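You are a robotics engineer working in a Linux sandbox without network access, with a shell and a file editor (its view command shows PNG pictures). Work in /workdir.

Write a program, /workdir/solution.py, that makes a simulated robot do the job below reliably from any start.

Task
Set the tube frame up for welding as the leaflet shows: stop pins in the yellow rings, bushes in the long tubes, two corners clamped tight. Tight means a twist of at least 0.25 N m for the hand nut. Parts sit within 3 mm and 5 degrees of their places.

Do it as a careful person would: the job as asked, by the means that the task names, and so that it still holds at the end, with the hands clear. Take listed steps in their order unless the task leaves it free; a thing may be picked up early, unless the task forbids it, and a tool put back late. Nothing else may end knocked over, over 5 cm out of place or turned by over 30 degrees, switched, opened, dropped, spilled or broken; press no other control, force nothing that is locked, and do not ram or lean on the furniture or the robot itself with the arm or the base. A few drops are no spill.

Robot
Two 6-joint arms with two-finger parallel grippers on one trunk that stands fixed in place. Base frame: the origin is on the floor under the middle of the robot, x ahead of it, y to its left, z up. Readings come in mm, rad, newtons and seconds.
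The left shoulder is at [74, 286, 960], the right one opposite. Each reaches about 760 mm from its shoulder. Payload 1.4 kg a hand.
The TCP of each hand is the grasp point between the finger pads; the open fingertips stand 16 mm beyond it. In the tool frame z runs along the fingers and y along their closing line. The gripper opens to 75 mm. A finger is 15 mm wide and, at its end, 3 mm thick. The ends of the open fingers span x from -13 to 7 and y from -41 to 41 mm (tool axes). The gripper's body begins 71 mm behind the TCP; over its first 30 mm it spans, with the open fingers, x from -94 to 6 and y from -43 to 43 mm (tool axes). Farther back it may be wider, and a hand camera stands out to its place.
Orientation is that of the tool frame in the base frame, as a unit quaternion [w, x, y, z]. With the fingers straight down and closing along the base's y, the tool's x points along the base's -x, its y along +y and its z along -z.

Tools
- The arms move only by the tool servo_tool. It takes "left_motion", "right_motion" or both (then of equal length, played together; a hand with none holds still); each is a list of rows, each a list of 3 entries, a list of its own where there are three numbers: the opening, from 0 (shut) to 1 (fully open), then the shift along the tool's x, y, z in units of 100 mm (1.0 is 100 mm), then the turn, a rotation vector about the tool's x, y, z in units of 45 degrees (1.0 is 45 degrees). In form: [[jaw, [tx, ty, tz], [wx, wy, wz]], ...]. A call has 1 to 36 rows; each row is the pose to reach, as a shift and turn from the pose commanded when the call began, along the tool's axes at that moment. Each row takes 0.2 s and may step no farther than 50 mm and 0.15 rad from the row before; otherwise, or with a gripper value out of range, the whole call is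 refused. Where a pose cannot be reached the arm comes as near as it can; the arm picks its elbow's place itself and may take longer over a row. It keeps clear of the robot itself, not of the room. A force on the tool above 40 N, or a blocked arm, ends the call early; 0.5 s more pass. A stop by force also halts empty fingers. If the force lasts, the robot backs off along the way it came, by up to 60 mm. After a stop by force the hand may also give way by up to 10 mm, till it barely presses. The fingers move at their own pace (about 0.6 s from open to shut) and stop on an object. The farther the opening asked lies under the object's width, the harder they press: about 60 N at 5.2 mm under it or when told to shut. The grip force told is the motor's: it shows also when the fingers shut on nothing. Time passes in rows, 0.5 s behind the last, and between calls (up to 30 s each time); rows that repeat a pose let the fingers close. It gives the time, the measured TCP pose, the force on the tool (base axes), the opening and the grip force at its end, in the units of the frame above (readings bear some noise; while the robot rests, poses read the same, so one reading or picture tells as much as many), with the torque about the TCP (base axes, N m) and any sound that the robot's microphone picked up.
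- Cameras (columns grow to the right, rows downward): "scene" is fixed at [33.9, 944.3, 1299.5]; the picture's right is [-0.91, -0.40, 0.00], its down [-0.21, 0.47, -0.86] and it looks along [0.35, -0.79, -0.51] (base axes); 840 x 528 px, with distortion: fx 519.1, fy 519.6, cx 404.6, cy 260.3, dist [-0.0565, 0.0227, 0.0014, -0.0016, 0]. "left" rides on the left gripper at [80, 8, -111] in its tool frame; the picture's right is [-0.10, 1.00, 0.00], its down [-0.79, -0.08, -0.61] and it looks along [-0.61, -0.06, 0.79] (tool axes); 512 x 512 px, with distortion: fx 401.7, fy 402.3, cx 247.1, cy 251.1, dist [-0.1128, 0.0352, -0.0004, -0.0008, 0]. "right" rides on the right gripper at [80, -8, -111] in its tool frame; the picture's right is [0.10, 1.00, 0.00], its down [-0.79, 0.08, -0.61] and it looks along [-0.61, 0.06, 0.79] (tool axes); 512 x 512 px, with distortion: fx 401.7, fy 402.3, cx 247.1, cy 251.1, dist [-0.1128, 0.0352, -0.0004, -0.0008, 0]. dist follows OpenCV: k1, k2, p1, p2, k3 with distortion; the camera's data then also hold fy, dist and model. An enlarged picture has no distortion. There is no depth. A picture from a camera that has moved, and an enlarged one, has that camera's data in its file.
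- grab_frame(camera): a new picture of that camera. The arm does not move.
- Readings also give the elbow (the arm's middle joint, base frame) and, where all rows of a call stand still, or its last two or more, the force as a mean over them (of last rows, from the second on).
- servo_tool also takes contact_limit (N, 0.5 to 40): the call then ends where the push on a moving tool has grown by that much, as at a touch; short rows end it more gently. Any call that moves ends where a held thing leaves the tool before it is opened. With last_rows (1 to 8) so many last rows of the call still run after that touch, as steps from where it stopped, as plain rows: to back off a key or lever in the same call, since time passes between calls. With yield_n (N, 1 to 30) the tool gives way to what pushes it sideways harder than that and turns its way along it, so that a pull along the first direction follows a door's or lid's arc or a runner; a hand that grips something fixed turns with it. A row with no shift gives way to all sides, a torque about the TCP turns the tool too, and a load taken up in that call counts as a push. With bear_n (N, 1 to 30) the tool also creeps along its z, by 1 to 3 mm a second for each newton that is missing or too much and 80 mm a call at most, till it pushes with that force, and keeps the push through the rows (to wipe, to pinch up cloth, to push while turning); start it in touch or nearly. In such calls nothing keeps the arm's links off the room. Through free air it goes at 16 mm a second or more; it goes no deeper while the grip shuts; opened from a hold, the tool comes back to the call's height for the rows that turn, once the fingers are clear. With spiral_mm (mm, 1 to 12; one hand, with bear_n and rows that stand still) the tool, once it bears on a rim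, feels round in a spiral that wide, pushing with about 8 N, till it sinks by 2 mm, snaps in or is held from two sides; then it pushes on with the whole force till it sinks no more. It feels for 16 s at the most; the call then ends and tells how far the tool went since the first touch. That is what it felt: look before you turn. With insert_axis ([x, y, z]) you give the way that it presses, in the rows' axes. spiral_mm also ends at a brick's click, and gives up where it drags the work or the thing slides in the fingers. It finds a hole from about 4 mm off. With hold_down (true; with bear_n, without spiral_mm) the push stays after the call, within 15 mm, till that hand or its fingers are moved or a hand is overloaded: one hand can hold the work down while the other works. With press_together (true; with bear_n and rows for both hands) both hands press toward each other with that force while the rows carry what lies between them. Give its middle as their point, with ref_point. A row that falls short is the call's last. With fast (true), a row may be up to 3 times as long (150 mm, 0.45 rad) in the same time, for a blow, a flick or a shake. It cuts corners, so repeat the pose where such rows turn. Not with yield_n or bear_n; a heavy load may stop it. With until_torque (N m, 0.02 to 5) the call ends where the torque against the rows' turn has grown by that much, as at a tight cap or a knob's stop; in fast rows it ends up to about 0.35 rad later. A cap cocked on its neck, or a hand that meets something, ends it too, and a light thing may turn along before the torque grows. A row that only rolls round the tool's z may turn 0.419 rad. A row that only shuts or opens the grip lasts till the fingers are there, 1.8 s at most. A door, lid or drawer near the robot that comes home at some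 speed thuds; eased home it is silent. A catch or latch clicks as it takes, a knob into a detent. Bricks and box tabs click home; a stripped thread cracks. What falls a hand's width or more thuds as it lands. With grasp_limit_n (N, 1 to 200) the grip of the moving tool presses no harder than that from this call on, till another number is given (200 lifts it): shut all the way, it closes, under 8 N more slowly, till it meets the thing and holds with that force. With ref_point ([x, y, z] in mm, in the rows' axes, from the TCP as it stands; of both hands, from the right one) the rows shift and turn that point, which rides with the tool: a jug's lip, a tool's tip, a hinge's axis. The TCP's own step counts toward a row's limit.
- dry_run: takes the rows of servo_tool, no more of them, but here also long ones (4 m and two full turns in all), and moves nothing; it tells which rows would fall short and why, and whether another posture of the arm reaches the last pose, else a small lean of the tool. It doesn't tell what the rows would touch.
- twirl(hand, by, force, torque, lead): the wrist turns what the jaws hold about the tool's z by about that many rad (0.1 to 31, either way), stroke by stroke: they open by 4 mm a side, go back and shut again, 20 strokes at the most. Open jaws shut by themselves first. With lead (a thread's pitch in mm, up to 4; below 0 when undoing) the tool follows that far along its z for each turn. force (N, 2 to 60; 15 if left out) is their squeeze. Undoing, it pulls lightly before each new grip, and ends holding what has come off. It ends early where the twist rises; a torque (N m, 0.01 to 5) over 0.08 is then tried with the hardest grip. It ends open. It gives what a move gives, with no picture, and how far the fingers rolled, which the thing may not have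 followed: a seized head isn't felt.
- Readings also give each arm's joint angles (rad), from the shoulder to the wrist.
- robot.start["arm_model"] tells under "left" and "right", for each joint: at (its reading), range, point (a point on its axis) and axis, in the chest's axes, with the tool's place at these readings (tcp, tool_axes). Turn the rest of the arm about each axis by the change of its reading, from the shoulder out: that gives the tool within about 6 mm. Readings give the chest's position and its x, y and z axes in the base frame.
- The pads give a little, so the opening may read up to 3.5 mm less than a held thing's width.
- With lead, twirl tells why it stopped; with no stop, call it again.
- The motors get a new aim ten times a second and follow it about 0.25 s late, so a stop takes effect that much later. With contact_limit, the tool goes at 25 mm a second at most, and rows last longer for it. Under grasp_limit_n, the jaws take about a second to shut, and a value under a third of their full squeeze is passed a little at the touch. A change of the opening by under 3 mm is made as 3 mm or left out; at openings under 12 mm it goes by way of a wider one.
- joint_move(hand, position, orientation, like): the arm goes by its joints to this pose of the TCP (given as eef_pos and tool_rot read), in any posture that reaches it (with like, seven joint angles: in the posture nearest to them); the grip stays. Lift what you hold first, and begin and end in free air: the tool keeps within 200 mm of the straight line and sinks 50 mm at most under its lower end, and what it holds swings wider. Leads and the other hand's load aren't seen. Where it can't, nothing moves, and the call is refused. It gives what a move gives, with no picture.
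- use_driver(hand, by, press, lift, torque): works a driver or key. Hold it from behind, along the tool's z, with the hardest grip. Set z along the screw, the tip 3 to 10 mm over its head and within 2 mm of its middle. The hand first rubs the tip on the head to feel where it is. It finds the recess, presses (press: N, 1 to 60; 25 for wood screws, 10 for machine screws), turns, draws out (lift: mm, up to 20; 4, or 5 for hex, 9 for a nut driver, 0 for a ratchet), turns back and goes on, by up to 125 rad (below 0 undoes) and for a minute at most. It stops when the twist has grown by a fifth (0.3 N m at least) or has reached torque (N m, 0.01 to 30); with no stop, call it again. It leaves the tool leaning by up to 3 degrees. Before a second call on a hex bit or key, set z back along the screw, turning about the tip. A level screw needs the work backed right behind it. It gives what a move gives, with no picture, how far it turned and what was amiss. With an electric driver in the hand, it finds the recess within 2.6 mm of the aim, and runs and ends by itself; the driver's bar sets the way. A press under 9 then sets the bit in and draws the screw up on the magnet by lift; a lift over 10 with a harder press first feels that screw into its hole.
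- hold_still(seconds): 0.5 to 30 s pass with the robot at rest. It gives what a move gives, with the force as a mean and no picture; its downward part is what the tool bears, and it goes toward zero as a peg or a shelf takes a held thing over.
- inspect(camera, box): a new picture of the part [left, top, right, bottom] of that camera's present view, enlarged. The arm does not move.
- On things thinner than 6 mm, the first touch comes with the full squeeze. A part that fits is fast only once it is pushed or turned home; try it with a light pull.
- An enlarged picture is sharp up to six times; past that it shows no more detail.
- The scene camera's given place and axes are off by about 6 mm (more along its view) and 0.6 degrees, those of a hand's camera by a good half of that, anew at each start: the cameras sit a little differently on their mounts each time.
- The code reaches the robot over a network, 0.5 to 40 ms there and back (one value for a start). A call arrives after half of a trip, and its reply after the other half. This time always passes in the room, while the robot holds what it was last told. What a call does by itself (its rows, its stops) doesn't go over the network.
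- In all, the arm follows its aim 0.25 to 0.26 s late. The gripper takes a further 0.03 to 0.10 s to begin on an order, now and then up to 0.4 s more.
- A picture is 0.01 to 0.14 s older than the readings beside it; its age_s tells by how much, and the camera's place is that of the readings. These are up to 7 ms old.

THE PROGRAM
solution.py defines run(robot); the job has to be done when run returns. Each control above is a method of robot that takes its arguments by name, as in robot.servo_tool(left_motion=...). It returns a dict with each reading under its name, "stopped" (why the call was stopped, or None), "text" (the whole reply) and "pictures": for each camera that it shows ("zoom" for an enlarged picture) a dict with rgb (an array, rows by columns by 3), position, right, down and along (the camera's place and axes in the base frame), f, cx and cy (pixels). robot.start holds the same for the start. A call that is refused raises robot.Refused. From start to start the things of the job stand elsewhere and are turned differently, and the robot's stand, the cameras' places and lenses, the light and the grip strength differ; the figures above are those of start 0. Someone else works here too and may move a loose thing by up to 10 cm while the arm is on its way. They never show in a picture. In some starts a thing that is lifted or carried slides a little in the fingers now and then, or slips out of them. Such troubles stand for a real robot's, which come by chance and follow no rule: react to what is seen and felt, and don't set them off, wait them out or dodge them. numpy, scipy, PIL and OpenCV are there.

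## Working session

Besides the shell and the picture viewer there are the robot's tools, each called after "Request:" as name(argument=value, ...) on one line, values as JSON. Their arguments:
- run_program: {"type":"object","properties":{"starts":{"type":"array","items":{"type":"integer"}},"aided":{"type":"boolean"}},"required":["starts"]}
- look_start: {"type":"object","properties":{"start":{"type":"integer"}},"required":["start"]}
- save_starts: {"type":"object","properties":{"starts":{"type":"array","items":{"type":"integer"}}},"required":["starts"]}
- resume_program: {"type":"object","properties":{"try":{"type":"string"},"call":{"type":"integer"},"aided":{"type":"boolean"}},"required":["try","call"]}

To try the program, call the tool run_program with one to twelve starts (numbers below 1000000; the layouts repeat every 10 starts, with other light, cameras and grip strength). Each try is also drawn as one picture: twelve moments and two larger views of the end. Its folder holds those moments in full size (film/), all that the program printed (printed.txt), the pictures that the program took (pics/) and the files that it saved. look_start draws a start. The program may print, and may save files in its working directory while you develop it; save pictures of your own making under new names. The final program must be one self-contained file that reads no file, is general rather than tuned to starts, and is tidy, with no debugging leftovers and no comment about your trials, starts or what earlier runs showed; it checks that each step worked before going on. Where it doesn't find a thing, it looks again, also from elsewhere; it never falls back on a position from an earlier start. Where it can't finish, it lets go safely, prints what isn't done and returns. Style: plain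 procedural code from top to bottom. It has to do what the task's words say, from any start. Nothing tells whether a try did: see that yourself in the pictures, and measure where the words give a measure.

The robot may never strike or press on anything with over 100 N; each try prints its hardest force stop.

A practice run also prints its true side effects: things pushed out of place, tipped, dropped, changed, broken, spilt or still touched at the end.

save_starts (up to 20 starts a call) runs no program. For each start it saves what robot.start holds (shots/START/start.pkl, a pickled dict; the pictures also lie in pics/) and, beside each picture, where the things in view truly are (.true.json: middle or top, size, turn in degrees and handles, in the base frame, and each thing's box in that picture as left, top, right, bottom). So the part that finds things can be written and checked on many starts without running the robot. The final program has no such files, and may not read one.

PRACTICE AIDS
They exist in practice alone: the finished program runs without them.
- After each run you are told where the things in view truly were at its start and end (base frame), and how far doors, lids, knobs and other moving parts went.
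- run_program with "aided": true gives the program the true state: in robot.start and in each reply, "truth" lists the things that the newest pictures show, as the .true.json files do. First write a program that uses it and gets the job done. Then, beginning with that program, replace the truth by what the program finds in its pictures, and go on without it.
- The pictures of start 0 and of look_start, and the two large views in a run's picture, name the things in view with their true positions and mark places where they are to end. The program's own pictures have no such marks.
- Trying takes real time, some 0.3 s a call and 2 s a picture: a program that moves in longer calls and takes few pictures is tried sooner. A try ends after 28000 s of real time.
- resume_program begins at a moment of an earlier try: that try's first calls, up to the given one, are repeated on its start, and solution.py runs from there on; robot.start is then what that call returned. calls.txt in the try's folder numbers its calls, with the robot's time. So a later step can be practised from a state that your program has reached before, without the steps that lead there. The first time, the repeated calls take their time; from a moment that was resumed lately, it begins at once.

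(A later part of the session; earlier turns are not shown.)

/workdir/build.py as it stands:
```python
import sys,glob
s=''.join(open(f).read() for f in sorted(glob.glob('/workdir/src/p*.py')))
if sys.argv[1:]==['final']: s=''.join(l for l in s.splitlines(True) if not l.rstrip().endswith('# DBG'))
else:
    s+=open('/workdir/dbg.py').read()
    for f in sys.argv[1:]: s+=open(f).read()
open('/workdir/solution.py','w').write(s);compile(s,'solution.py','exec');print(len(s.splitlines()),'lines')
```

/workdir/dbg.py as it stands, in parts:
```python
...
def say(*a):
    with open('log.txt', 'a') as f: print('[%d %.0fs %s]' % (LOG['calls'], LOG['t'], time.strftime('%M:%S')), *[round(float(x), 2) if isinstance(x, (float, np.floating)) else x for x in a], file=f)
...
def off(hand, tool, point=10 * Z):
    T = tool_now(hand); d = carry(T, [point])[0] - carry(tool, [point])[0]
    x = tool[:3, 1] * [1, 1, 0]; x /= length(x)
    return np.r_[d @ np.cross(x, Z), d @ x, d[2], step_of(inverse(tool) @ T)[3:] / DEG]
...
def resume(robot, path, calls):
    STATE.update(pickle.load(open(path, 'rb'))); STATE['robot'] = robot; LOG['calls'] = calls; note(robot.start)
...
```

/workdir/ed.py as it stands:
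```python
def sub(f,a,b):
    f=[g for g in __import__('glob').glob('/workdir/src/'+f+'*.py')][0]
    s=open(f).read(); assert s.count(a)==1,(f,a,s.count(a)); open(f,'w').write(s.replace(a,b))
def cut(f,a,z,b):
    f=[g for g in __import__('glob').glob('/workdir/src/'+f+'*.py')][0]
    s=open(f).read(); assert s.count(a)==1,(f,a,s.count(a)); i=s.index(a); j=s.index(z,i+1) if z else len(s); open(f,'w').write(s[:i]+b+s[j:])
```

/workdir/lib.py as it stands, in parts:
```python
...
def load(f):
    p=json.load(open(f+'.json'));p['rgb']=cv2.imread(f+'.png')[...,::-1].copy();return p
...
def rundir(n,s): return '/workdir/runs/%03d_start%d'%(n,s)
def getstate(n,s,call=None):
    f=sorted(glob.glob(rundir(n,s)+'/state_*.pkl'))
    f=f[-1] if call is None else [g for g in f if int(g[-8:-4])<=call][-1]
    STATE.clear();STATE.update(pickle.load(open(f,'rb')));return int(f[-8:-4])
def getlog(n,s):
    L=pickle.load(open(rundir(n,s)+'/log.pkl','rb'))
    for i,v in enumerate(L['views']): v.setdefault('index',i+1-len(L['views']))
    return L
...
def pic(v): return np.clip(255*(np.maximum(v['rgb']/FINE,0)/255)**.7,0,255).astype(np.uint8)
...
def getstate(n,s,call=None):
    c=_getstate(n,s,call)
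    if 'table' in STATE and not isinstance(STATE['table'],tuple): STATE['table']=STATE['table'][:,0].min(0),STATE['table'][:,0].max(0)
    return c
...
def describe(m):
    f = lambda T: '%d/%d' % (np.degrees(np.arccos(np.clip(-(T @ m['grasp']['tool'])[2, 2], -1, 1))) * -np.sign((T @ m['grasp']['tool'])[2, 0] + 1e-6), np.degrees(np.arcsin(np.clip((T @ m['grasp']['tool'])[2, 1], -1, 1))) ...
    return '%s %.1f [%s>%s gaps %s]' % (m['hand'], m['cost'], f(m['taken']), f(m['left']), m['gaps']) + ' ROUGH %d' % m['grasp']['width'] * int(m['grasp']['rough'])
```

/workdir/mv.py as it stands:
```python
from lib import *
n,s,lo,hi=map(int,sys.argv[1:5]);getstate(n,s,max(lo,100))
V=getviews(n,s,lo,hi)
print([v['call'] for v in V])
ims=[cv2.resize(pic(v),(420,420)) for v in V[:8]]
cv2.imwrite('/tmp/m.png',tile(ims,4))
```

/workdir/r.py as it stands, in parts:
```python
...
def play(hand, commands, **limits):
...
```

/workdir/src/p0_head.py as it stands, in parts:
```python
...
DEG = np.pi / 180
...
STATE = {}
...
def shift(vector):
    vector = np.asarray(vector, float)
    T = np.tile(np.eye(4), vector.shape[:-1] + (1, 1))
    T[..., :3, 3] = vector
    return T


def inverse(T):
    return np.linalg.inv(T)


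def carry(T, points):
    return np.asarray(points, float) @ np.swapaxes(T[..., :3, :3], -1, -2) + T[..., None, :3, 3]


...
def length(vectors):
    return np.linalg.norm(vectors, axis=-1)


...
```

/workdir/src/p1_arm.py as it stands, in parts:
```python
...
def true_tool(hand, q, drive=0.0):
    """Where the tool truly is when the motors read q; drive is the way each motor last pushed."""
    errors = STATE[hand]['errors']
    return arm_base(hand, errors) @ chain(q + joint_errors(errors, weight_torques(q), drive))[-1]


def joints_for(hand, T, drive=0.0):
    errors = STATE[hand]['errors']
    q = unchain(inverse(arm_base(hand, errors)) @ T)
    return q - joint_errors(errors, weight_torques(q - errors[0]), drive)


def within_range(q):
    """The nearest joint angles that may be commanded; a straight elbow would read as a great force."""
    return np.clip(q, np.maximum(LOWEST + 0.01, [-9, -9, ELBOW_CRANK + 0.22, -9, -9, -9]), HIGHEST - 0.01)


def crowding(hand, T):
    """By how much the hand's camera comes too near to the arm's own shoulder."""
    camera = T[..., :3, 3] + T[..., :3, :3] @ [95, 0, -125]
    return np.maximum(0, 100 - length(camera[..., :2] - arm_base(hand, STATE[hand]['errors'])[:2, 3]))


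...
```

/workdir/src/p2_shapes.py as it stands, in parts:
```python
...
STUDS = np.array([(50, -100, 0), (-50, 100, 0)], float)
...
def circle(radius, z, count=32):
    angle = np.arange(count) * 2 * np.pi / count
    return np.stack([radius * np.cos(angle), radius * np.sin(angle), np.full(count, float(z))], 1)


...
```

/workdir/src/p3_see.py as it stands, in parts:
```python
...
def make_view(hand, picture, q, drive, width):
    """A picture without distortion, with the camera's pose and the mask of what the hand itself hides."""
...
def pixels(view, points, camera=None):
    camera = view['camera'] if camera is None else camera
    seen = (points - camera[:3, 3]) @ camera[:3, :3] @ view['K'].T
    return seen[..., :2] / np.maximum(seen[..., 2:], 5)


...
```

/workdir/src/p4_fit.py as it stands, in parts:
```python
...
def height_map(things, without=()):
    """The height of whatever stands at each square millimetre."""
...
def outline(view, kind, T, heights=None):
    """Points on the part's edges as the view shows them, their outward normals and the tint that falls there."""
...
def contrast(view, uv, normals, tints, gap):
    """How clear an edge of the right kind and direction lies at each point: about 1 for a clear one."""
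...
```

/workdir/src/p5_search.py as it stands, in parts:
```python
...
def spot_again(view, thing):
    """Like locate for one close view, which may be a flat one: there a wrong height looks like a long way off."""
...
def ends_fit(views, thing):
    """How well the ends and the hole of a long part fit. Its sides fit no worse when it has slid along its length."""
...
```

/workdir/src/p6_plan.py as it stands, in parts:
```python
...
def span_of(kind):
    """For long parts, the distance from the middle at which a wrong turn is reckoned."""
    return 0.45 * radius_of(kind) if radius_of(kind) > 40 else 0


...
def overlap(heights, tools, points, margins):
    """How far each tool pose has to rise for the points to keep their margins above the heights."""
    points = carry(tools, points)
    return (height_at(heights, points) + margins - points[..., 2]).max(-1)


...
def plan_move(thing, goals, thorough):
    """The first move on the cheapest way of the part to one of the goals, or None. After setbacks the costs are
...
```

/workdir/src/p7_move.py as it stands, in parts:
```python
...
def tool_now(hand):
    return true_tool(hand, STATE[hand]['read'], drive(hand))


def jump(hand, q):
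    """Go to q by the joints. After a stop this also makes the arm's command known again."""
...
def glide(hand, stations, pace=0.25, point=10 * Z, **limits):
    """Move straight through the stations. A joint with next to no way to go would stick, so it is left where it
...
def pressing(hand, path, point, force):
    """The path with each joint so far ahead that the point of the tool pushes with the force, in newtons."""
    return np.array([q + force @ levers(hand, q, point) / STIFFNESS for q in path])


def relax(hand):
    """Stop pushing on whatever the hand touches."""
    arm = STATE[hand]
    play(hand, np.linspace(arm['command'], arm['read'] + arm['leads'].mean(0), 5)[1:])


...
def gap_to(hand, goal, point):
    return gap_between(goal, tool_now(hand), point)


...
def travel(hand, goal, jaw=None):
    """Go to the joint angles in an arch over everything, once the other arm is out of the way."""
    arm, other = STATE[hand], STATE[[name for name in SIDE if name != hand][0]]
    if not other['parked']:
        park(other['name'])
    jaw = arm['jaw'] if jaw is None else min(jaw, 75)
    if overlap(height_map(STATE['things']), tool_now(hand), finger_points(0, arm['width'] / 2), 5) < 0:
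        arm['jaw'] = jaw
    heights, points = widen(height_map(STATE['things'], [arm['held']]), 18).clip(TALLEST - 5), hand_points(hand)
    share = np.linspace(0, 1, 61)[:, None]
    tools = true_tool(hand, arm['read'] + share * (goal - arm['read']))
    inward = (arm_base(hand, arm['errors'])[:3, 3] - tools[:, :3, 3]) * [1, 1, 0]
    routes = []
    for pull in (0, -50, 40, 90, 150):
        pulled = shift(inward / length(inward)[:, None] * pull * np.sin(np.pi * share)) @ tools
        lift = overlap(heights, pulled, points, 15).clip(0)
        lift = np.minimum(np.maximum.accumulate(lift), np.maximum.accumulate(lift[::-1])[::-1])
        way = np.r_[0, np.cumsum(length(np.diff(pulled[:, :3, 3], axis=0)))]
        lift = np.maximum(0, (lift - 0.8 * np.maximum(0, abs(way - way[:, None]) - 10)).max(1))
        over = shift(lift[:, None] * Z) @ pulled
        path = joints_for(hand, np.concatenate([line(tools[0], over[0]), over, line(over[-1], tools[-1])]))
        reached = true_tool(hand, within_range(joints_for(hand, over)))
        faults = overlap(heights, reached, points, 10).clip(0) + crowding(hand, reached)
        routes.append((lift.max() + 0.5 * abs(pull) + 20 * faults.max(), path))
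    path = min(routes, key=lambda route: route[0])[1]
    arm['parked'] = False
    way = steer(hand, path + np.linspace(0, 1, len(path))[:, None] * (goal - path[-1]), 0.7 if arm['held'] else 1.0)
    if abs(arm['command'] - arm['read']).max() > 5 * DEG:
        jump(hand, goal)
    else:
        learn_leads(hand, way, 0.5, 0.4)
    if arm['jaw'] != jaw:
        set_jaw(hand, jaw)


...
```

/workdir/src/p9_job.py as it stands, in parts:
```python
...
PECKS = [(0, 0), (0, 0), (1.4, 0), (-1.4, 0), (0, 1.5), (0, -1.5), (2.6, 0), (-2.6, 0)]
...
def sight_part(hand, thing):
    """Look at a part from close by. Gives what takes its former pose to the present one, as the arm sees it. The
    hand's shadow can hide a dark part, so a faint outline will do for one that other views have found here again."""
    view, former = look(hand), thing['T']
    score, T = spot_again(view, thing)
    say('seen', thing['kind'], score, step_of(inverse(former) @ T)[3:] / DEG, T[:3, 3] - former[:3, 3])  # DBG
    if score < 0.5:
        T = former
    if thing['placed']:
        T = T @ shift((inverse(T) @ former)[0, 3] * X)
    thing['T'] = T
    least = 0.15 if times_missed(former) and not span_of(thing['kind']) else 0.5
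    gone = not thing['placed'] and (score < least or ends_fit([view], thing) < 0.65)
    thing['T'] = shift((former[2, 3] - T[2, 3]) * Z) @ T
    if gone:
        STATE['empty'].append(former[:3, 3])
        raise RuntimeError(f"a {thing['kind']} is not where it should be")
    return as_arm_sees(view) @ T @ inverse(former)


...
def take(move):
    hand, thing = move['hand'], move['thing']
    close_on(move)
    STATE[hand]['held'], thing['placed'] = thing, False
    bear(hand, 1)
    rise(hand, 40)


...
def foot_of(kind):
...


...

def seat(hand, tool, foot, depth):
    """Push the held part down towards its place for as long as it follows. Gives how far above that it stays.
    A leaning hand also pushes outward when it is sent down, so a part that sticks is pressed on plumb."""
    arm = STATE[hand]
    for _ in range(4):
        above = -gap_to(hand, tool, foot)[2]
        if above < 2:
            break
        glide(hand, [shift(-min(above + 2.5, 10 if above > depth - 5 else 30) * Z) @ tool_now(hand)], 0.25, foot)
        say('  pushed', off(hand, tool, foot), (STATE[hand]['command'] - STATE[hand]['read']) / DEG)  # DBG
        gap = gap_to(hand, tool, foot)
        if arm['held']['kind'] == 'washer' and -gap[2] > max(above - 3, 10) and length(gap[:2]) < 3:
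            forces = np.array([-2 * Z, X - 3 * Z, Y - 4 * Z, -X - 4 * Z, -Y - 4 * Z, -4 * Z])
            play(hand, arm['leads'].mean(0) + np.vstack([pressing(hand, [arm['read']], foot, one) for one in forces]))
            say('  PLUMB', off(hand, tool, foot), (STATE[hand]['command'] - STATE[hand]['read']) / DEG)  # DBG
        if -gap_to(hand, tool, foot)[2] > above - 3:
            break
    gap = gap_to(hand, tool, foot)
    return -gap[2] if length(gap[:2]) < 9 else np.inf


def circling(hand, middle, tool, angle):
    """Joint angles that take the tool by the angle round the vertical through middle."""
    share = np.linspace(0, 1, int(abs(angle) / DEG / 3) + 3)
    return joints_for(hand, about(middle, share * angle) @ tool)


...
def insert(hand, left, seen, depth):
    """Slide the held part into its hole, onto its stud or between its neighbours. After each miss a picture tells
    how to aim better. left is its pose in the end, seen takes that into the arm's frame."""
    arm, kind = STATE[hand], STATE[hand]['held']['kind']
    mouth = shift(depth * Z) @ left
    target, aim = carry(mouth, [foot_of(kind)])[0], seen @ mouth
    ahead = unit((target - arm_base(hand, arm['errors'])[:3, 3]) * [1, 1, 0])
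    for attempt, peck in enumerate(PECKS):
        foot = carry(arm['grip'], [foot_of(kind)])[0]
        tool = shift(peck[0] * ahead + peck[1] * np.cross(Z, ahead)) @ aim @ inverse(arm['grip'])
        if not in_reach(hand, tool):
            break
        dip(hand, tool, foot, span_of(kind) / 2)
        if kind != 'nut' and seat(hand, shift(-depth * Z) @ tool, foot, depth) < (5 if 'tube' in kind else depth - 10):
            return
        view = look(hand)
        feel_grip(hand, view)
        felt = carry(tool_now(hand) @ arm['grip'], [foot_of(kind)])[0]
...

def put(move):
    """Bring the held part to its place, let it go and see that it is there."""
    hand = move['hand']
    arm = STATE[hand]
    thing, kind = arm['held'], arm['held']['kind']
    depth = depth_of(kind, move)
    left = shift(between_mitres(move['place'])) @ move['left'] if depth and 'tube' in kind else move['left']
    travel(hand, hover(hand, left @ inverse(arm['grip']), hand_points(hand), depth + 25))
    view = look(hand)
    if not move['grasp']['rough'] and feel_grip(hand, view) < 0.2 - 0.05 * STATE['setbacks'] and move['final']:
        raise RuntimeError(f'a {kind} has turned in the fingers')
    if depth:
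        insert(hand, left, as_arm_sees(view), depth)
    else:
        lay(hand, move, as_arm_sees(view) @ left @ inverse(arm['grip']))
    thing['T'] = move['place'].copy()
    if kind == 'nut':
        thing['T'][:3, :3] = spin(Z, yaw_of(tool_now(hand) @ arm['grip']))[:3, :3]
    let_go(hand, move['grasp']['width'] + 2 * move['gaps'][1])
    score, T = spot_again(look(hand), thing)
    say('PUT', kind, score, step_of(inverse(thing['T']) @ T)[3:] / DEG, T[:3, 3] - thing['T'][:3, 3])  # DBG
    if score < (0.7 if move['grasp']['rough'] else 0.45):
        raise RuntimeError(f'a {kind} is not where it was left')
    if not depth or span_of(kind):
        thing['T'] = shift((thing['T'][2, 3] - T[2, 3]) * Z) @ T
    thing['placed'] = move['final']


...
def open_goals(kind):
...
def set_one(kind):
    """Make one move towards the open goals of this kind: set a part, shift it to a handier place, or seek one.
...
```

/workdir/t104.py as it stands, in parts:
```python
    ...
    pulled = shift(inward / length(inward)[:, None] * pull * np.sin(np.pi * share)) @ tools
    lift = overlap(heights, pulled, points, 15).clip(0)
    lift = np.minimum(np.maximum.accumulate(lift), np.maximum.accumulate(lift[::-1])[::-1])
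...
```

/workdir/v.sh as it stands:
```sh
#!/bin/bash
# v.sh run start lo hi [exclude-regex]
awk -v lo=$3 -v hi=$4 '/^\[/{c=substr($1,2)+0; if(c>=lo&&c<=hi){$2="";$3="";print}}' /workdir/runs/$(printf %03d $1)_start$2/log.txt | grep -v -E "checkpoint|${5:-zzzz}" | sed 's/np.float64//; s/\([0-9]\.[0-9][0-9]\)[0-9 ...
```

```bash
cd /workdir && cat ed.py && cat > e5.py <<'E'
from ed import *
cut('p9','def seat(hand','def circling(','''def wriggle(hand, foot):
    """Press the held part down plumb and sway it to all sides."""
    arm = STATE[hand]
    forces = np.array([0 * X, X, 2 * Y, -2 * X, -2 * Y, 2 * X, -2 * X, 0 * X]) - np.outer([2, 3, 3, 3, 3, 3, 3, 4], Z)
    play(hand, arm['leads'].mean(0) + np.vstack([pressing(hand, [arm['read']], foot, force) for force in forces]))


def seat(hand, tool, foot, depth):
    """Push the held part down towards its place for as long as it follows. Gives how far above that it stays.
    What slides down a stud tends to catch on the thread or the shank, and is then wriggled."""
    wriggles = 2 * (depth > 0 and STATE[hand]['held']['kind'] in ('washer', 'bar'))
    gap = gap_to(hand, tool, foot)
    for _ in range(4 + wriggles):
        above = -gap[2]
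        if above < 2 or length(gap[:2]) > 9:
            break
        glide(hand, [shift(-min(above + 2.5, 10 if above > depth - 5 else 30) * Z) @ tool_now(hand)], 0.25, foot)
        say('  pushed', off(hand, tool, foot), (STATE[hand]['command'] - STATE[hand]['read']) / DEG)  # DBG
        gap = gap_to(hand, tool, foot)
        if -gap[2] > above - 3:
            if not wriggles or -gap[2] < 6 or length(gap[:2]) > 7:
                break
            wriggle(hand, foot)
            say('  PLUMB', off(hand, tool, foot), (STATE[hand]['command'] - STATE[hand]['read']) / DEG)  # DBG
            wriggles, gap = wriggles - 1, gap_to(hand, tool, foot)
    return -gap[2] if length(gap[:2]) < 9 else np.inf


''')
sub('p9','''    how to aim better. left is its pose in the end, seen takes that into the arm's frame."""''','''    how to aim better. left is its pose in the end, seen takes that into the arm's frame. A leaning hand slides a
    washer outward over the top of its stud, so that is aimed short."""''')
sub('p9','''    for attempt, peck in enumerate(PECKS):
        foot = carry(arm['grip'], [foot_of(kind)])[0]
        tool = shift(peck[0] * ahead + peck[1]''','''    short = np.clip(15 * (aim @ inverse(arm['grip']))[:3, 2] @ ahead - 7, 0, 3) * (kind == 'washer')
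    for attempt, peck in enumerate(PECKS):
        foot = carry(arm['grip'], [foot_of(kind)])[0]
        tool = shift((peck[0] - short) * ahead + peck[1]''')
sub('p9','''    if not depth or span_of(kind):
        thing['T'] = shift((thing['T'][2, 3] - T[2, 3]) * Z) @ T
    thing['placed'] = move['final']
''','''    hangs = kind == 'bar' and depth > 0 and T[2, 3] > thing['T'][2, 3] + 4
    if not depth or span_of(kind):
        thing['T'] = T if hangs else shift((thing['T'][2, 3] - T[2, 3]) * Z) @ T
    thing['placed'] = move['final'] and not hangs
''')
sub('p9','''        put(move)
        if move['final']:
''','''        put(move)
        if move['thing']['placed']:
''')
sub('p7','''    routes = []
''','''    margin, routes = 15 + (span_of(arm['held']['kind']) / 6 if arm['held'] else 0), []
''')
sub('p7','overlap(heights, pulled, points, 15)','overlap(heights, pulled, points, margin)')
sub('p7','''        reached = true_tool(hand, within_range(joints_for(hand, over)))
        faults = overlap(heights, reached, points, 10).clip(0) + crowding(hand, reached)
        routes.append((lift.max() + 0.5 * abs(pull) + 20 * faults.max(), path))
''','''        joints = joints_for(hand, over)
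        reached, stretch = true_tool(hand, within_range(joints)), (35 - joints[:, 2] / DEG).clip(0).mean()
        faults = overlap(heights, reached, points, 10).clip(0) + crowding(hand, reached)
        routes.append((lift.max() + 0.5 * abs(pull) + 20 * (faults.max() + stretch), path))
''')
sub('p7','''    """Go to the joint angles in an arch over everything, once the other arm is out of the way."""''','''    """Go to the joint angles in an arch over everything, once the other arm is out of the way. A stretched elbow
    lags, so the arch may be pulled inward."""''')
sub('p7','''    if abs(arm['command'] - arm['read']).max() > 5 * DEG:
        jump(hand, goal)
''','''    lag = abs(arm['command'] - arm['read'])
    if lag[3:].max() > 15 * DEG and length(arm['torque']) > 0.8:
        relax(hand)
        raise RuntimeError(f'the {hand} hand was held up on its way')
    if lag.max() > 5 * DEG:
        jump(hand, goal)
''')
E
python3 e5.py && sed -n '/^def travel/,/^def polar/p' src/p7*.py
```

```text
def sub(f,a,b):
    f=[g for g in __import__('glob').glob('/workdir/src/'+f+'*.py')][0]
    s=open(f).read(); assert s.count(a)==1,(f,a,s.count(a)); open(f,'w').write(s.replace(a,b))
def cut(f,a,z,b):
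    f=[g for g in __import__('glob').glob('/workdir/src/'+f+'*.py')][0]
    s=open(f).read(); assert s.count(a)==1,(f,a,s.count(a)); i=s.index(a); j=s.index(z,i+1) if z else len(s); open(f,'w').write(s[:i]+b+s[j:])
def travel(hand, goal, jaw=None):
    """Go to the joint angles in an arch over everything, once the other arm is out of the way. A stretched elbow
    lags, so the arch may be pulled inward."""
    arm, other = STATE[hand], STATE[[name for name in SIDE if name != hand][0]]
    if not other['parked']:
        park(other['name'])
    jaw = arm['jaw'] if jaw is None else min(jaw, 75)
    if overlap(height_map(STATE['things']), tool_now(hand), finger_points(0, arm['width'] / 2), 5) < 0:
        arm['jaw'] = jaw
    heights, points = widen(height_map(STATE['things'], [arm['held']]), 18).clip(TALLEST - 5), hand_points(hand)
    share = np.linspace(0, 1, 61)[:, None]
    tools = true_tool(hand, arm['read'] + share * (goal - arm['read']))
    inward = (arm_base(hand, arm['errors'])[:3, 3] - tools[:, :3, 3]) * [1, 1, 0]
    margin, routes = 15 + (span_of(arm['held']['kind']) / 6 if arm['held'] else 0), []
    for pull in (0, -50, 40, 90, 150):
        pulled = shift(inward / length(inward)[:, None] * pull * np.sin(np.pi * share)) @ tools
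        lift = overlap(heights, pulled, points, margin).clip(0)
        lift = np.minimum(np.maximum.accumulate(lift), np.maximum.accumulate(lift[::-1])[::-1])
        way = np.r_[0, np.cumsum(length(np.diff(pulled[:, :3, 3], axis=0)))]
        lift = np.maximum(0, (lift - 0.8 * np.maximum(0, abs(way - way[:, None]) - 10)).max(1))
        over = shift(lift[:, None] * Z) @ pulled
        path = joints_for(hand, np.concatenate([line(tools[0], over[0]), over, line(over[-1], tools[-1])]))
        joints = joints_for(hand, over)
        reached, stretch = true_tool(hand, within_range(joints)), (35 - joints[:, 2] / DEG).clip(0).mean()
        faults = overlap(heights, reached, points, 10).clip(0) + crowding(hand, reached)
        routes.append((lift.max() + 0.5 * abs(pull) + 20 * (faults.max() + stretch), path))
    path = min(routes, key=lambda route: route[0])[1]
    arm['parked'] = False
    way = steer(hand, path + np.linspace(0, 1, len(path))[:, None] * (goal - path[-1]), 0.7 if arm['held'] else 1.0)
    lag = abs(arm['command'] - arm['read'])
    if lag[3:].max() > 15 * DEG and length(arm['torque']) > 0.8:
        relax(hand)
        raise RuntimeError(f'the {hand} hand was held up on its way')
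    if lag.max() > 5 * DEG:
        jump(hand, goal)
    else:
        learn_leads(hand, way, 0.5, 0.4)
    if arm['jaw'] != jaw:
        set_jaw(hand, jaw)


def polar(hand, degrees, radius, height, tilt):
```

```bash
cd /workdir && cat > e6.py <<'E'
from ed import *
sub('p7','''    play(hand, np.linspace(arm['command'], arm['read'] + arm['leads'].mean(0), 5)[1:])
''','''    slack = arm['read'] + arm['leads'].mean(0)
    play(hand, np.linspace(arm['command'], slack, 5 + int(abs(slack - arm['command']).sum() / 0.15))[1:])
''')
E
python3 e6.py && cat > tail_exp.py <<'E'

def _run(robot):
    resume(robot, STATEFILE, CALLS)
    real = grasps_of
    def some(kind, toppled=False):
        g = real(kind, toppled)
        if kind != 'bar': return g
        lean = np.degrees(np.arccos(-g['tool'][:, 2, 2]))
        return g[(abs(lean - LEAN[0]) < 1) & (g['cost'] < 0.1)]
    globals()['grasps_of'] = some
    LEAN = [0]
    for lean in LEANS:
        LEAN[0] = lean
        bar = [t for t in STATE['things'] if t['kind'] == 'bar' and t['T'][1, 3] > 0][0]
        bar['placed'] = False
        try:
            move = plan_move(bar, open_goals('bar'), False)
            say('MOVE', describe(move)); STATE['task'] = move
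            take(move); put(move)
        except RuntimeError as e:
            say('MISHAP', e); break
    set_one('washer')
E
cat > tail_args.py <<'E'
STATEFILE, CALLS, MORE = '/workdir/runs/029_start97/state_0731.pkl', 731, 1
LEANS = [38, 38, 38, 10, 38, 10, 41, 38, 10, 38]
E
python3 build.py tail_exp.py tail_args.py
```

```text
2466 lines
```

Request:
resume_program(try="029_start97", call=731)

```text
start 97: the program ran to its end; ended at 1248 s after 33 calls; force stops 0; side effects: none; picture: runs/031_start97/film.png
truly, at the start (base frame, mm): stop pin middle [247.0, -394.0, 760.0], turned -19.0 degrees; stop pin middle [356.0, -661.0, 760.0], turned -71.0 degrees; stop pin middle [534.0, -337.0, 760.0], turned 28.0 degrees; stop pin middle [514.0, -714.0, 760.0], turned -91.0 degrees; stop pin middle [562.0, -536.0, 760.0], turned 0.0 degrees; stop pin middle [292.0, -533.0, 760.0], turned 142.0 degrees; stop pin middle [459.0, -719.0, 760.0], turned -111.0 degrees; stop pin middle [291.0, -603.0, 760.0], turned 104.0 degrees; long tube middle [404.0, 310.0, 752.0], turned 176.0 degrees; long tube middle [401.0, 30.0, 752.0], turned 8.0 degrees; short tube middle [394.0, 229.0, 752.0], turned -172.0 degrees; short tube middle [522.0, 139.0, 752.0], turned -156.0 degrees; bronze bush middle [586.0, -475.0, 759.0], turned -78.0 degrees; clamp bar middle [397.0, -446.0, 747.0], turned 79.0 degrees; thick washer middle [651.0, -578.0, 744.0], turned -103.0 degrees; bronze bush middle [256.0, -474.0, 759.0], turned -100.0 degrees
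truly, at the end (base frame, mm): stop pin middle [330.0, -350.0, 775.0], turned -88.0 degrees; stop pin middle [280.0, -100.0, 775.0], turned 78.0 degrees; stop pin middle [480.0, -300.0, 775.0], turned -2.0 degrees; stop pin middle [330.0, -50.0, 775.0], turned 39.0 degrees; stop pin middle [480.0, -100.0, 775.0], turned 31.0 degrees; stop pin middle [430.0, -350.0, 775.0], turned -57.0 degrees; stop pin middle [430.0, -50.0, 775.0], turned -91.0 degrees; stop pin middle [280.0, -300.0, 775.0], turned -86.0 degrees; long tube middle [305.0, -200.0, 786.0], turned -90.0 degrees; long tube middle [456.0, -200.0, 786.0], turned 90.0 degrees; short tube middle [381.0, -325.0, 786.0], turned 0.0 degrees; short tube middle [381.0, -74.0, 786.0], turned 180.0 degrees; bronze bush middle [455.0, -200.0, 794.0], turned -58.0 degrees; clamp bar middle [430.0, -300.0, 806.0], turned -134.0 degrees; thick washer middle [330.0, -99.0, 817.0], turned -8.0 degrees; bronze bush middle [305.0, -200.0, 794.0], turned 38.0 degrees
```

```bash
cd /workdir; ./v.sh 31 97 731 1100 'trim|settled|sight|closed|seen' 130
```

```text
[731 MOVE right 2.8 [37/0>38/0 gaps [5, 5]]
[733 MISHAP a bar is not where it should be
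[733 MOVE washer [ 272.67 -379.3 -29.5 ] [-50. 100.] right 2.8 [44/0>44/0 gaps [8, 8]]
[751 grip 0.98 1.0 [ 0.39 -0.12 -0.8 -0.23]
[760 dip [ 3.96 -0.03 6.8 ] [ 1.7 -0.34 -5.38 -0.06 0.89 0.4 ] [ 0.08 0.69 0.08 0.53 -0.35 0.01]
[761 pushed [ 2.47 -0.9 0.28 -0.25 0.65 0.45] [ 0.27 1.17 0.62 -1.51 0.02 0.1 ]
[764 PUT washer 0.98 [ 0. -0. -0.] [-0.16 0.27 0.26]
[764 memory 158 cpu 2.24 real 52.15
```

```bash
cd /workdir && ./v.sh 31 97 731 734 'xxx' 130; sed -n '/^def ends_fit/,/^def /p;/^def spot_again/,/^def /p' src/p[45]*.py; python3 mv.py 31 97 731 740
```

```text
[731 MOVE right 2.8 [37/0>38/0 gaps [5, 5]]
[733 sight [ 0.03 -0.39 0.03 0.03 0.02 0.11]
[733 seen bar 0.92 [-0. -0. -0.05] [ 0.28 0.25 -0.25]
[733 MISHAP a bar is not where it should be
[733 MOVE washer [ 272.67 -379.3 -29.5 ] [-50. 100.] right 2.8 [44/0>44/0 gaps [8, 8]]
def spot_again(view, thing):
    """Like locate for one close view, which may be a flat one: there a wrong height looks like a long way off."""
    kind, T, heights = thing['kind'], thing['T'], height_map(STATE['things'], [thing])
    ray = unit(T[:3, 3] - view['camera'][:3, 3])
    across = unit(np.cross(ray, Z))
    up = np.cross(across, ray)
    T = slide([view], kind, T, square(8, 2, across, up * [1, 1, 0.3] / (up ** 2 @ [1, 1, 0.3])), 2, heights)[1]
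    T = refine([view], kind, T, shift(T[:3, 3]), doubt_of(kind, T, 2, 1.1), heights)
    return match(view, kind, T, heights)[0], T


def ends_fit(views, thing):
def ends_fit(views, thing):
    """How well the ends and the hole of a long part fit. Its sides fit no worse when it has slid along its length."""
    kind, T, fits = thing['kind'], thing['T'], [np.ones(4)]
    for view in views if span_of(kind) else []:
        points, normals, tints, _ = outline(view, kind, T, height_map(STATE['things'], [thing]))
        uv = pixels(view, points)
        runs = pixels(view, points + T[:3, 0]) - uv
        crosswise = abs((runs * normals).sum(1)) > 0.3 * length(runs)
        fits.append(contrast(view, uv[crosswise], normals[crosswise], tints[crosswise], 2))
    return np.concatenate(fits).mean()


def locate(views, kind, guesses, radius, heights):Traceback (most recent call last):
  File "/workdir/mv.py", line 2, in <module>
    n,s,lo,hi=map(int,sys.argv[1:5]);getstate(n,s,max(lo,100))
                                     ~~~~~~~~^^^^^^^^^^^^^^^^^
  File "/workdir/lib.py", line 79, in getstate
    c=_getstate2(n,s,call);STATE.setdefault('empty',[]);STATE.setdefault('drags',[]);return c
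  File "/workdir/lib.py", line 74, in getstate
    c=_getstate(n,s,call)
  File "/workdir/lib.py", line 50, in getstate
    f=f[-1] if call is None else [g for g in f if int(g[-8:-4])<=call][-1]
                                 ~~~~~~~~~~~~~~~~~~~~~~~~~~~~~~~~~~~~~^^^^
IndexError: list index out of range
```

```bash
cd /workdir && cat > t109.py <<'E'
from lib import *
getstate(29,97,731)
L=getlog(31,97);print([(v['call'],v['index']) for v in L['views']]); print(sorted(os.listdir(rundir(31,97)+'/pics'))[:8])
lv=L['views'][0];f=sorted(g for g in glob.glob(rundir(31,97)+'/pics/*.png') if '/000_' not in g)
print(f[:3],len(f))
v=make_view(lv['hand'],load(f[-len(L['views'])][:-4]),lv['q'],lv['drive'],lv['width']);v['camera']=lv['camera']
bar=[t for t in STATE['things'] if t['kind']=='bar' and t['T'][1,3]>0][0]
sc,bar['T']=spot_again(v,bar);print(sc,ends_fit([v],bar))
im=cv2.resize(pic(v),None,fx=2,fy=2,interpolation=cv2.INTER_CUBIC)
T=bar['T'];points, normals, tints, _ = outline(v,'bar',T,height_map(STATE['things'],[bar]))
uv=pixels(v,points);runs=pixels(v,points+T[:3,0])-uv;cw=abs((runs*normals).sum(1))>0.3*length(runs)
c=contrast(v,uv,normals,tints,2)
for a,k,w in zip(uv,c,cw): cv2.circle(im,tuple(np.round((a*2+.5)*16).astype(int).tolist()),40 if w else 16,(0,255,0) if k>.5 else (255,0,255),-1,cv2.LINE_AA,4)
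cv2.imwrite('/tmp/m.png',im[:700,:,::-1])
E
python3 t109.py
```

```text
[(733, -3), (736, -2), (751, -1), (764, 0)]
['788_right.json', '788_right.png', '790_right.json', '790_right.png', '793_right.json', '793_right.png', '808_right.json', '808_right.png']
['/workdir/runs/031_start97/pics/788_right.png', '/workdir/runs/031_start97/pics/790_right.png', '/workdir/runs/031_start97/pics/793_right.png'] 5
0.9160307524136846 0.6241356792456838
```

View /tmp/m.png

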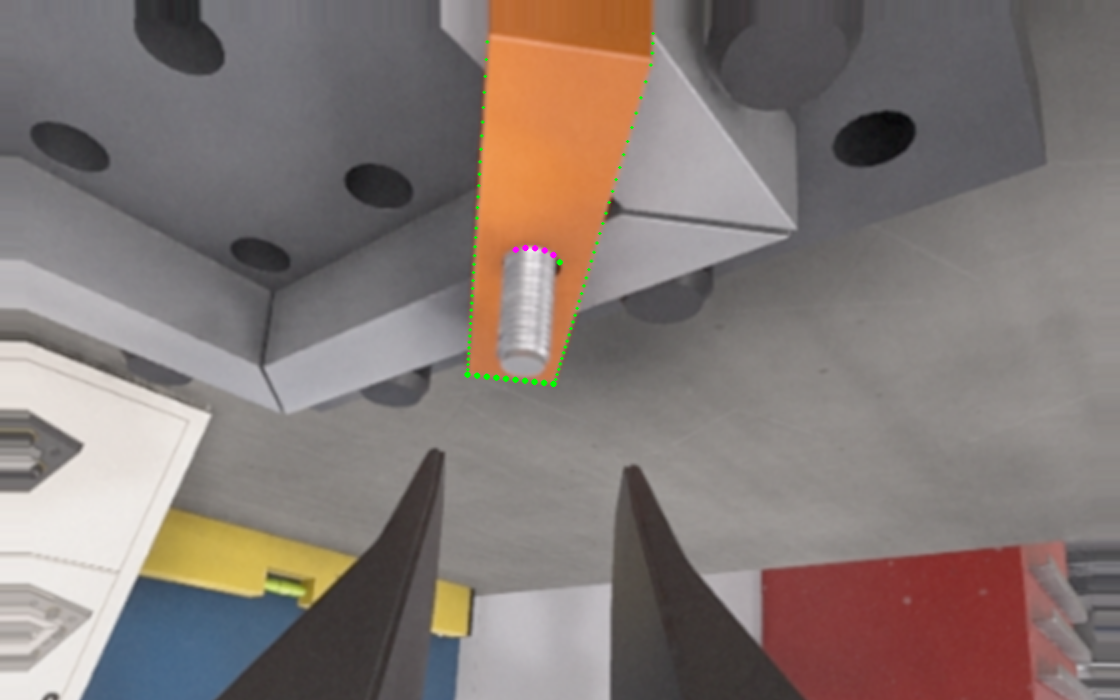

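```bash
cd /workdir && cat > e6.py <<'E'
from ed import *
sub('p9','''    if thing['placed']:
        T = T @ shift((inverse(T) @ former)[0, 3] * X)
''','''    fixed = thing['placed'] or thing['kind'] == 'bar' and length((STUDS - former[:3, 3])[:, :2]).min() < 5
    if fixed:
        T = T @ shift((inverse(T) @ former)[0, 3] * X)
''')
sub('p9',"gone = not thing['placed'] and (score","gone = not fixed and (score")
E
python3 e6.py && python3 build.py tail_exp.py tail_args.py
```

```text
2467 lines
```

Request:
resume_program(try="029_start97", call=731)

```text
start 97: the program ran to its end; ended at 1624 s after 286 calls; force stops 0; side effects: none; picture: runs/032_start97/film.png
truly, at the start (base frame, mm): stop pin middle [247.0, -394.0, 760.0], turned -19.0 degrees; stop pin middle [356.0, -661.0, 760.0], turned -71.0 degrees; stop pin middle [534.0, -337.0, 760.0], turned 28.0 degrees; stop pin middle [514.0, -714.0, 760.0], turned -91.0 degrees; stop pin middle [562.0, -536.0, 760.0], turned 0.0 degrees; stop pin middle [292.0, -533.0, 760.0], turned 142.0 degrees; stop pin middle [459.0, -719.0, 760.0], turned -111.0 degrees; stop pin middle [291.0, -603.0, 760.0], turned 104.0 degrees; long tube middle [404.0, 310.0, 752.0], turned 176.0 degrees; long tube middle [401.0, 30.0, 752.0], turned 8.0 degrees; short tube middle [394.0, 229.0, 752.0], turned -172.0 degrees; short tube middle [522.0, 139.0, 752.0], turned -156.0 degrees; bronze bush middle [586.0, -475.0, 759.0], turned -78.0 degrees; clamp bar middle [397.0, -446.0, 747.0], turned 79.0 degrees; thick washer middle [651.0, -578.0, 744.0], turned -103.0 degrees; bronze bush middle [256.0, -474.0, 759.0], turned -100.0 degrees
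truly, at the end (base frame, mm): stop pin middle [330.0, -350.0, 775.0], turned -88.0 degrees; stop pin middle [280.0, -100.0, 775.0], turned 78.0 degrees; stop pin middle [480.0, -300.0, 775.0], turned -2.0 degrees; stop pin middle [330.0, -50.0, 775.0], turned 39.0 degrees; stop pin middle [480.0, -100.0, 775.0], turned 31.0 degrees; stop pin middle [430.0, -350.0, 775.0], turned -57.0 degrees; stop pin middle [430.0, -50.0, 775.0], turned -91.0 degrees; stop pin middle [280.0, -300.0, 775.0], turned -86.0 degrees; long tube middle [305.0, -200.0, 786.0], turned -90.0 degrees; long tube middle [456.0, -200.0, 786.0], turned 90.0 degrees; short tube middle [381.0, -325.0, 786.0], turned 0.0 degrees; short tube middle [381.0, -74.0, 786.0], turned 180.0 degrees; bronze bush middle [455.0, -200.0, 794.0], turned -58.0 degrees; clamp bar middle [430.0, -300.0, 806.0], turned -134.0 degrees; thick washer middle [330.0, -100.0, 817.0], turned -8.0 degrees; bronze bush middle [305.0, -200.0, 794.0], turned 38.0 degrees
```

```bash
cd /workdir; ./v.sh 32 97 731 1100 'trim|settled|sight|closed|seen|grip' 110
```

```text
[731 MOVE right 2.8 [37/0>38/0 gaps [5, 5]]
[745 dip [3.23 0.12 7.89] [-0.09 1.18 -4.76 0.19 1.22 -0.11] [ 0.02 0.35 -0.49 -1.17 0.1 0.14]
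[746 pushed [-0.07 1.11 20.64 0.31 1.08 -0.09] [-0.01 0.15 -0.2 -1.76 -0.02 0.07]
[747 pushed [1.69 0.27 9.95 0.24 0.15 0.06] [ 0.14 2.62 0.56 -4.28 0.29 0.07]
[748 pushed [ 2.05 0.91 10.04 0.13 -0.36 0. ] [ 0.12 2.83 0.68 -5.01 0.43 0.06]
[749 PLUMB [ 1.64 1.81 11.39 0.11 -0.32 0.12] [-0. 0.6 0.4 0.65 0.03 -0.02]
[750 pushed [ 1.78 1. 10. 0.28 -0.87 0.04] [ 0.04 2.9 0.59 -4.93 -0.02 0.04]
[751 PLUMB [ 0.01 3.3 9.81 -0.08 -0.61 0.21] [-0.05 0.49 0.19 0.76 0.26 -0.07]
[752 pushed [ 0.71 2.25 0.69 0.11 -0.99 0.01] [-0.03 0.69 -0.03 -2.25 0.14 0.08]
[756 PUT bar 0.85 [-0. -0. -0.22] [-0.45 0.06 0.16]
[756 MOVE left 2.8 [37/0>38/0 gaps [5, 5]]
[777 dip [0.34 0.84 4.2 ] [-0.29 -1.49 -9.41 0.83 0.27 -0.69] [ 0.21 0.41 -1.81 0.69 0.41 -0.45]
[778 pushed [ 0.74 -1.11 10.93 0.47 -0.57 -0.78] [ 0.1 1.65 -0.45 -1.25 -0.37 -0.24]
[779 pushed [ 0.52 -1.18 10.9 0.28 -0.8 -0.86] [ 0.03 1.61 -0.2 -1.69 -0.6 -0.15]
[780 PLUMB [-0.79 -0.96 5. 0.41 -0.03 -0.51] [ 0.24 0.52 -1.25 0.97 -0.25 -0.45]
[781 pushed [-0.54 -0.55 -0.18 0.19 -0.09 -0.53] [ 0.26 0.32 -0.22 -0.68 -0.29 -0.24]
[785 PUT bar 0.88 [-0. 0. 0.43] [0.27 1.08 0.14]
[785 MOVE right 2.8 [37/0>38/0 gaps [5, 5]]
[804 dip [3.49 0.45 8.13] [-0.12 0.81 -4.98 0.2 1.36 0.13] [ 0.05 0.3 -0.55 -1.06 -0.04 0.08]
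[805 pushed [ 0.02 -0.19 20.85 0.37 1.34 0.22] [ 0.11 0.17 -0.06 -2.07 -0.14 0.07]
[806 pushed [1.72 0.45 9.85 0.16 0.68 0.25] [ 0.11 2.55 0.73 -4.69 0.11 0.02]
[807 pushed [2.16 1.13 9.82 0.16 0.15 0.07] [ 0.03 2.81 0.55 -4.85 0.08 0.02]
[808 PLUMB [ 1.47 0.28 11. 0.04 0.2 0.36] [0.3 0.68 0.32 0.64 0.34 0.1 ]
[809 pushed [ 1.89 0.05 9.84 0.12 -0.35 0.24] [ 0.31 2.83 0.54 -4.84 0.34 0.16]
[810 PLUMB [ 1.69 2.73 10.87 -0.23 -0.23 0.15] [-0.07 0.62 0.39 0.63 0.16 -0.02]
[811 pushed [ 2.22 2.08 9.73 -0.04 -0.82 0. ] [-0.06 2.83 0.51 -4.75 0.06 0.05]
[816 PUT bar 1.0 [ 0. 0. -0.51] [2.25 1.41 9.73]
[816 MOVE right 1.1 [9/0>9/0 gaps [5, 5]]
[834 dip [ 3.12 -0.49 5.89] [-0.01 1.2 -6.16 0.16 1.17 0.04] [-0.05 0.48 -0.56 0.34 0.04 0.16]
[835 pushed [ 0.34 0.66 10.15 0.16 1.09 0.14] [-0.01 1.43 0.93 -2.43 0.06 0.13]
[836 pushed [0.49 0.89 9.93 0.08 1.04 0.15] [-0.01 1.58 1.02 -2.72 0.14 0.13]
[837 PLUMB [ 0.49 2.94 7.89 -0.08 0.97 0.05] [-0.08 0.29 -0.36 0.71 0.27 0.03]
[838 pushed [0.46 1.04 0.34 0.2 0.95 0.25] [ 0.02 0.45 0.06 -0.6 0.05 0.02]
[842 PUT bar 0.93 [ 0. -0. -0.33] [-0.13 0. -0.53]
[842 MOVE left 2.8 [37/0>38/0 gaps [5, 5]]
[864 dip [0.28 1.39 3.72] [-0.28 1.8 -0.53 0.05 0.76 -0.16] [ 0.14 1.37 -1.55 0.47 0.27 -0.27]
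[865 pushed [-0.03 2.08 34.17 -0.34 -0.09 -0.46] [-0.03 1.68 -0.04 -1.4 -0.53 -0.02]
[866 PLUMB [ 0.28 -0.62 27.39 0.45 0.89 -0.76] [ 0.43 0.4 -1.4 0.55 -0.06 -0.09]
[867 pushed [ 0.58 -0.2 10.33 0.28 0.45 -0.98] [ 0.35 1.41 -0.2 -1.56 -0.47 0.13]
[868 pushed [ 0.74 -0.28 10.17 0.02 0.06 -1.05] [ 0.24 1.71 -0.77 -1.19 -0.84 0.25]
[869 PLUMB [-0.73 -1.19 4.28 0.55 0.6 -1.35] [ 0.2 0.15 -0.9 0.29 -0.46 -0.26]
[870 pushed [-0.08 0.3 -0.49 0.17 0.63 -0.98] [ 0.29 0.05 -0.73 -0.06 -0.41 -0.21]
[874 PUT bar 0.95 [-0. -0. 0.4] [ 0.72 -0.25 0.1 ]
[874 MOVE left 1.1 [-9/0>-9/0 gaps [5, 5]]
[888 dip [-0.11 -1.14 6.64] [ 0.66 1.31 -11.05 -1.68 -0.34 -0.62] [ 0.3 0.24 -1.46 0.65 0.82 -0.11]
[889 pushed [ 0.17 -0.1 -0.07 -1.62 -0.28 -0.56] [ 0.38 0.43 -0.82 -0.08 0.76 -0.08]
[893 PUT bar 0.95 [0. 0. 0.15] [ 0.47 -0.17 0.07]
[893 MOVE right 3.1 [40/0>41/0 gaps [5, 5]]
[911 dip [2.67 0.18 6.75] [-0.43 0.13 -6.41 -0.29 1.41 0.57] [ 0.06 0.04 -0.58 -1.2 -0.42 0.05]
[912 pushed [ 1.55 0. 9.9 -0.37 0.65 0.4 ] [ 0.07 2.55 0.43 -4.42 -0.24 0.14]
[913 pushed [ 1.76 0.1 9.73 -0.5 0.26 0.53] [ 0.16 3.05 0.54 -5.41 -0.02 0.09]
[914 PLUMB [ 1.37 1.02 10.59 -0.72 0.24 0.6 ] [-0.01 0.79 0.13 1. 0.32 -0. ]
[915 pushed [ 1.77 0.28 9.39 -0.61 -0.55 0.61] [ 0.08 3.09 0.1 -4.59 0.4 0.01]
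[916 PLUMB [ 1.68 2.17 10.74 -0.9 -0.57 0.68] [-0.14 0.87 0.21 0.92 0.3 -0.14]
[917 pushed [ 1.97 0.08 9.47 -0.62 -1.17 0.62] [ 0.04 3.11 0.3 -4.99 0.31 0.03]
[922 PUT bar 0.84 [ 0. -0. 0.09] [ 0.26 -0.57 -0.04]
[922 MOVE left 2.8 [37/0>38/0 gaps [5, 5]]
[942 dip [-0.25 0.52 3.48] [-0.35 -0.63 -8.79 0.86 0.34 -0.83] [ 0.17 0.51 -1.82 0.94 0.82 -0.24]
[943 pushed [ 0.47 -0.81 0.18 0.95 -0.24 -1.04] [ 0.12 0.53 -0.9 -0.32 0.24 -0.17]
[947 PUT bar 0.88 [ 0. -0. 0.96] [-0.07 -0.67 -0.38]
[947 MOVE left 1.1 [-9/0>-9/0 gaps [5, 5]]
[962 dip [-0.18 -0.53 2.85] [-1.07 -0.14 -7.14 -0.67 0.03 -0.38] [ 0.37 0.55 -1.62 0.87 0.95 -0.15]
[963 pushed [-0.46 -0.35 -0.14 -0.76 0.1 -0.58] [ 0.34 0.35 -0.66 -0.29 0.88 -0.04]
[968 PUT bar 0.95 [0. 0. 1.57] [ 0.18 -0.71 -0.03]
[968 MOVE right 2.8 [37/0>38/0 gaps [5, 5]]
[986 dip [ 3.52 -0.5 7.67] [-0.13 0.83 -6. -0.3 1.17 0.28] [ 0.21 0.09 -0.79 -0.72 0.05 0.13]
[987 pushed [ 1.92 1.6 10.48 0.03 0.4 -0.01] [-0.08 2.3 0.4 -3.98 -0.43 -0. ]
[988 pushed [ 1.94 0.54 10.23 -0.17 -0.01 0.28] [ 0.21 2.74 0.64 -5.16 0.05 0.04]
[989 PLUMB [ 1.26 0.84 11.12 -0.4 0.12 0.47] [ 0.29 0.62 0.25 0.75 0.29 -0.02]
[990 pushed [ 1.96 1.65 10.22 -0.34 -0.1 0.2 ] [ 0.08 2.64 0.86 -5.38 0.11 -0. ]
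[991 PLUMB [ 1.37 0.79 11.28 -0.01 0.04 0.34] [ 0.12 0.67 0.25 0.79 -0.27 -0.1 ]
[992 pushed [ 2.07 0.1 10.23 0.14 -0.36 0.18] [ 0.14 2.69 0.7 -5.1 -0.35 0.01]
[996 PUT bar 0.91 [ 0. -0. -0.14] [-0.23 -0.35 -0.04]
[996 MOVE washer [ 272.67 -379.3 -29.5 ] [-50. 100.] right 2.8 [44/0>44/0 gaps [8, 8]]
[1013 dip [ 3.64 -0.13 8.53] [ 0.38 0.39 -5.11 -0.01 1.02 0.22] [ 0. 0.48 -0.21 1.08 -0.18 0.03]
[1014 pushed [ 1.68 -0.01 0.57 0.1 0.27 0.16] [ 0.01 0.89 0.08 -0.25 -0.21 0.02]
[1017 PUT washer 0.94 [ 0. -0. 0.] [-0.21 0.01 0.48]
[1017 memory 163 cpu 14.17 real 576.52
```

```bash
cd /workdir && cat > e6.py <<'E'
from ed import *
sub('p9','''    What slides down a stud tends to catch on the thread or the shank, and is then wriggled."""
    wriggles = 2 * (depth > 0 and STATE[hand]['held']['kind'] in ('washer', 'bar'))
    gap = gap_to(hand, tool, foot)
''','''    What slides down a stud is drawn against the hand's lean, and wriggled if it catches on the thread or the shank."""
    on_stud = depth > 0 and STATE[hand]['held']['kind'] in ('washer', 'bar')
    gap, back, wriggles = gap_to(hand, tool, foot), -6 * on_stud * tool[:3, 2] * [1, 1, 0], 2 * on_stud
''')
sub('p9','shift(-min(above + 2.5, 10 if above > depth - 5 else 30) * Z) @ tool_now(hand)]','shift(back - min(above + 2.5, 10 if above > depth - 5 else 30) * Z) @ tool_now(hand)]')
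E
python3 e6.py && sed -i "s/move = plan_move(bar, open_goals('bar'), False)/move = min((m for m in [plan_move(bar, open_goals('bar'), False)]), key=lambda m: m['cost'])/; s/return g\[(abs(lean - LEAN\[0\]) < 1) \& (g\['cost'\] < 0.1)\]/return g[(abs(lean - LEAN[0]) < 1) \& (g['cost'] < 0.1)]/" tail_exp.py && python3 - <<'E'
s=open('/workdir/tail_exp.py').read()
s=s.replace("    LEAN = [0]\n","    LEAN = [0]\n    real_strain = strain\n    globals()['strain'] = lambda hand, T: real_strain(hand, T) + 5 * (hand == 'left')\n")
open('/workdir/tail_exp.py','w').write(s)
E
cat > tail_args.py <<'E'
STATEFILE, CALLS, MORE = '/workdir/runs/029_start97/state_0731.pkl', 731, 1
LEANS = [38, 38, 41, 38, 30, 44, 38, 20]
E
python3 build.py tail_exp.py tail_args.py
```

```text
2469 lines
```

Request:
resume_program(try="029_start97", call=731)

```text
start 97: the program ran to its end; ended at 1462 s after 198 calls; force stops 0; side effects: none; picture: runs/033_start97/film.png
truly, at the start (base frame, mm): stop pin middle [247.0, -394.0, 760.0], turned -19.0 degrees; stop pin middle [356.0, -661.0, 760.0], turned -71.0 degrees; stop pin middle [534.0, -337.0, 760.0], turned 28.0 degrees; stop pin middle [514.0, -714.0, 760.0], turned -91.0 degrees; stop pin middle [562.0, -536.0, 760.0], turned 0.0 degrees; stop pin middle [292.0, -533.0, 760.0], turned 142.0 degrees; stop pin middle [459.0, -719.0, 760.0], turned -111.0 degrees; stop pin middle [291.0, -603.0, 760.0], turned 104.0 degrees; long tube middle [404.0, 310.0, 752.0], turned 176.0 degrees; long tube middle [401.0, 30.0, 752.0], turned 8.0 degrees; short tube middle [394.0, 229.0, 752.0], turned -172.0 degrees; short tube middle [522.0, 139.0, 752.0], turned -156.0 degrees; bronze bush middle [586.0, -475.0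, 759.0], turned -78.0 degrees; clamp bar middle [397.0, -446.0, 747.0], turned 79.0 degrees; thick washer middle [651.0, -578.0, 744.0], turned -103.0 degrees; bronze bush middle [256.0, -474.0, 759.0], turned -100.0 degrees
truly, at the end (base frame, mm): stop pin middle [330.0, -350.0, 775.0], turned -88.0 degrees; stop pin middle [280.0, -100.0, 775.0], turned 78.0 degrees; stop pin middle [480.0, -300.0, 775.0], turned -2.0 degrees; stop pin middle [330.0, -50.0, 775.0], turned 39.0 degrees; stop pin middle [480.0, -100.0, 775.0], turned 31.0 degrees; stop pin middle [430.0, -350.0, 775.0], turned -57.0 degrees; stop pin middle [430.0, -50.0, 775.0], turned -91.0 degrees; stop pin middle [280.0, -300.0, 775.0], turned -86.0 degrees; long tube middle [305.0, -200.0, 786.0], turned -90.0 degrees; long tube middle [456.0, -200.0, 786.0], turned 90.0 degrees; short tube middle [381.0, -325.0, 786.0], turned 0.0 degrees; short tube middle [381.0, -74.0, 786.0], turned 180.0 degrees; bronze bush middle [455.0, -200.0, 794.0], turned -58.0 degrees; clamp bar middle [430.0, -300.0, 806.0], turned -134.0 degrees; thick washer middle [330.0, -100.0, 817.0], turned -8.0 degrees; bronze bush middle [305.0, -200.0, 794.0], turned 38.0 degrees
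```

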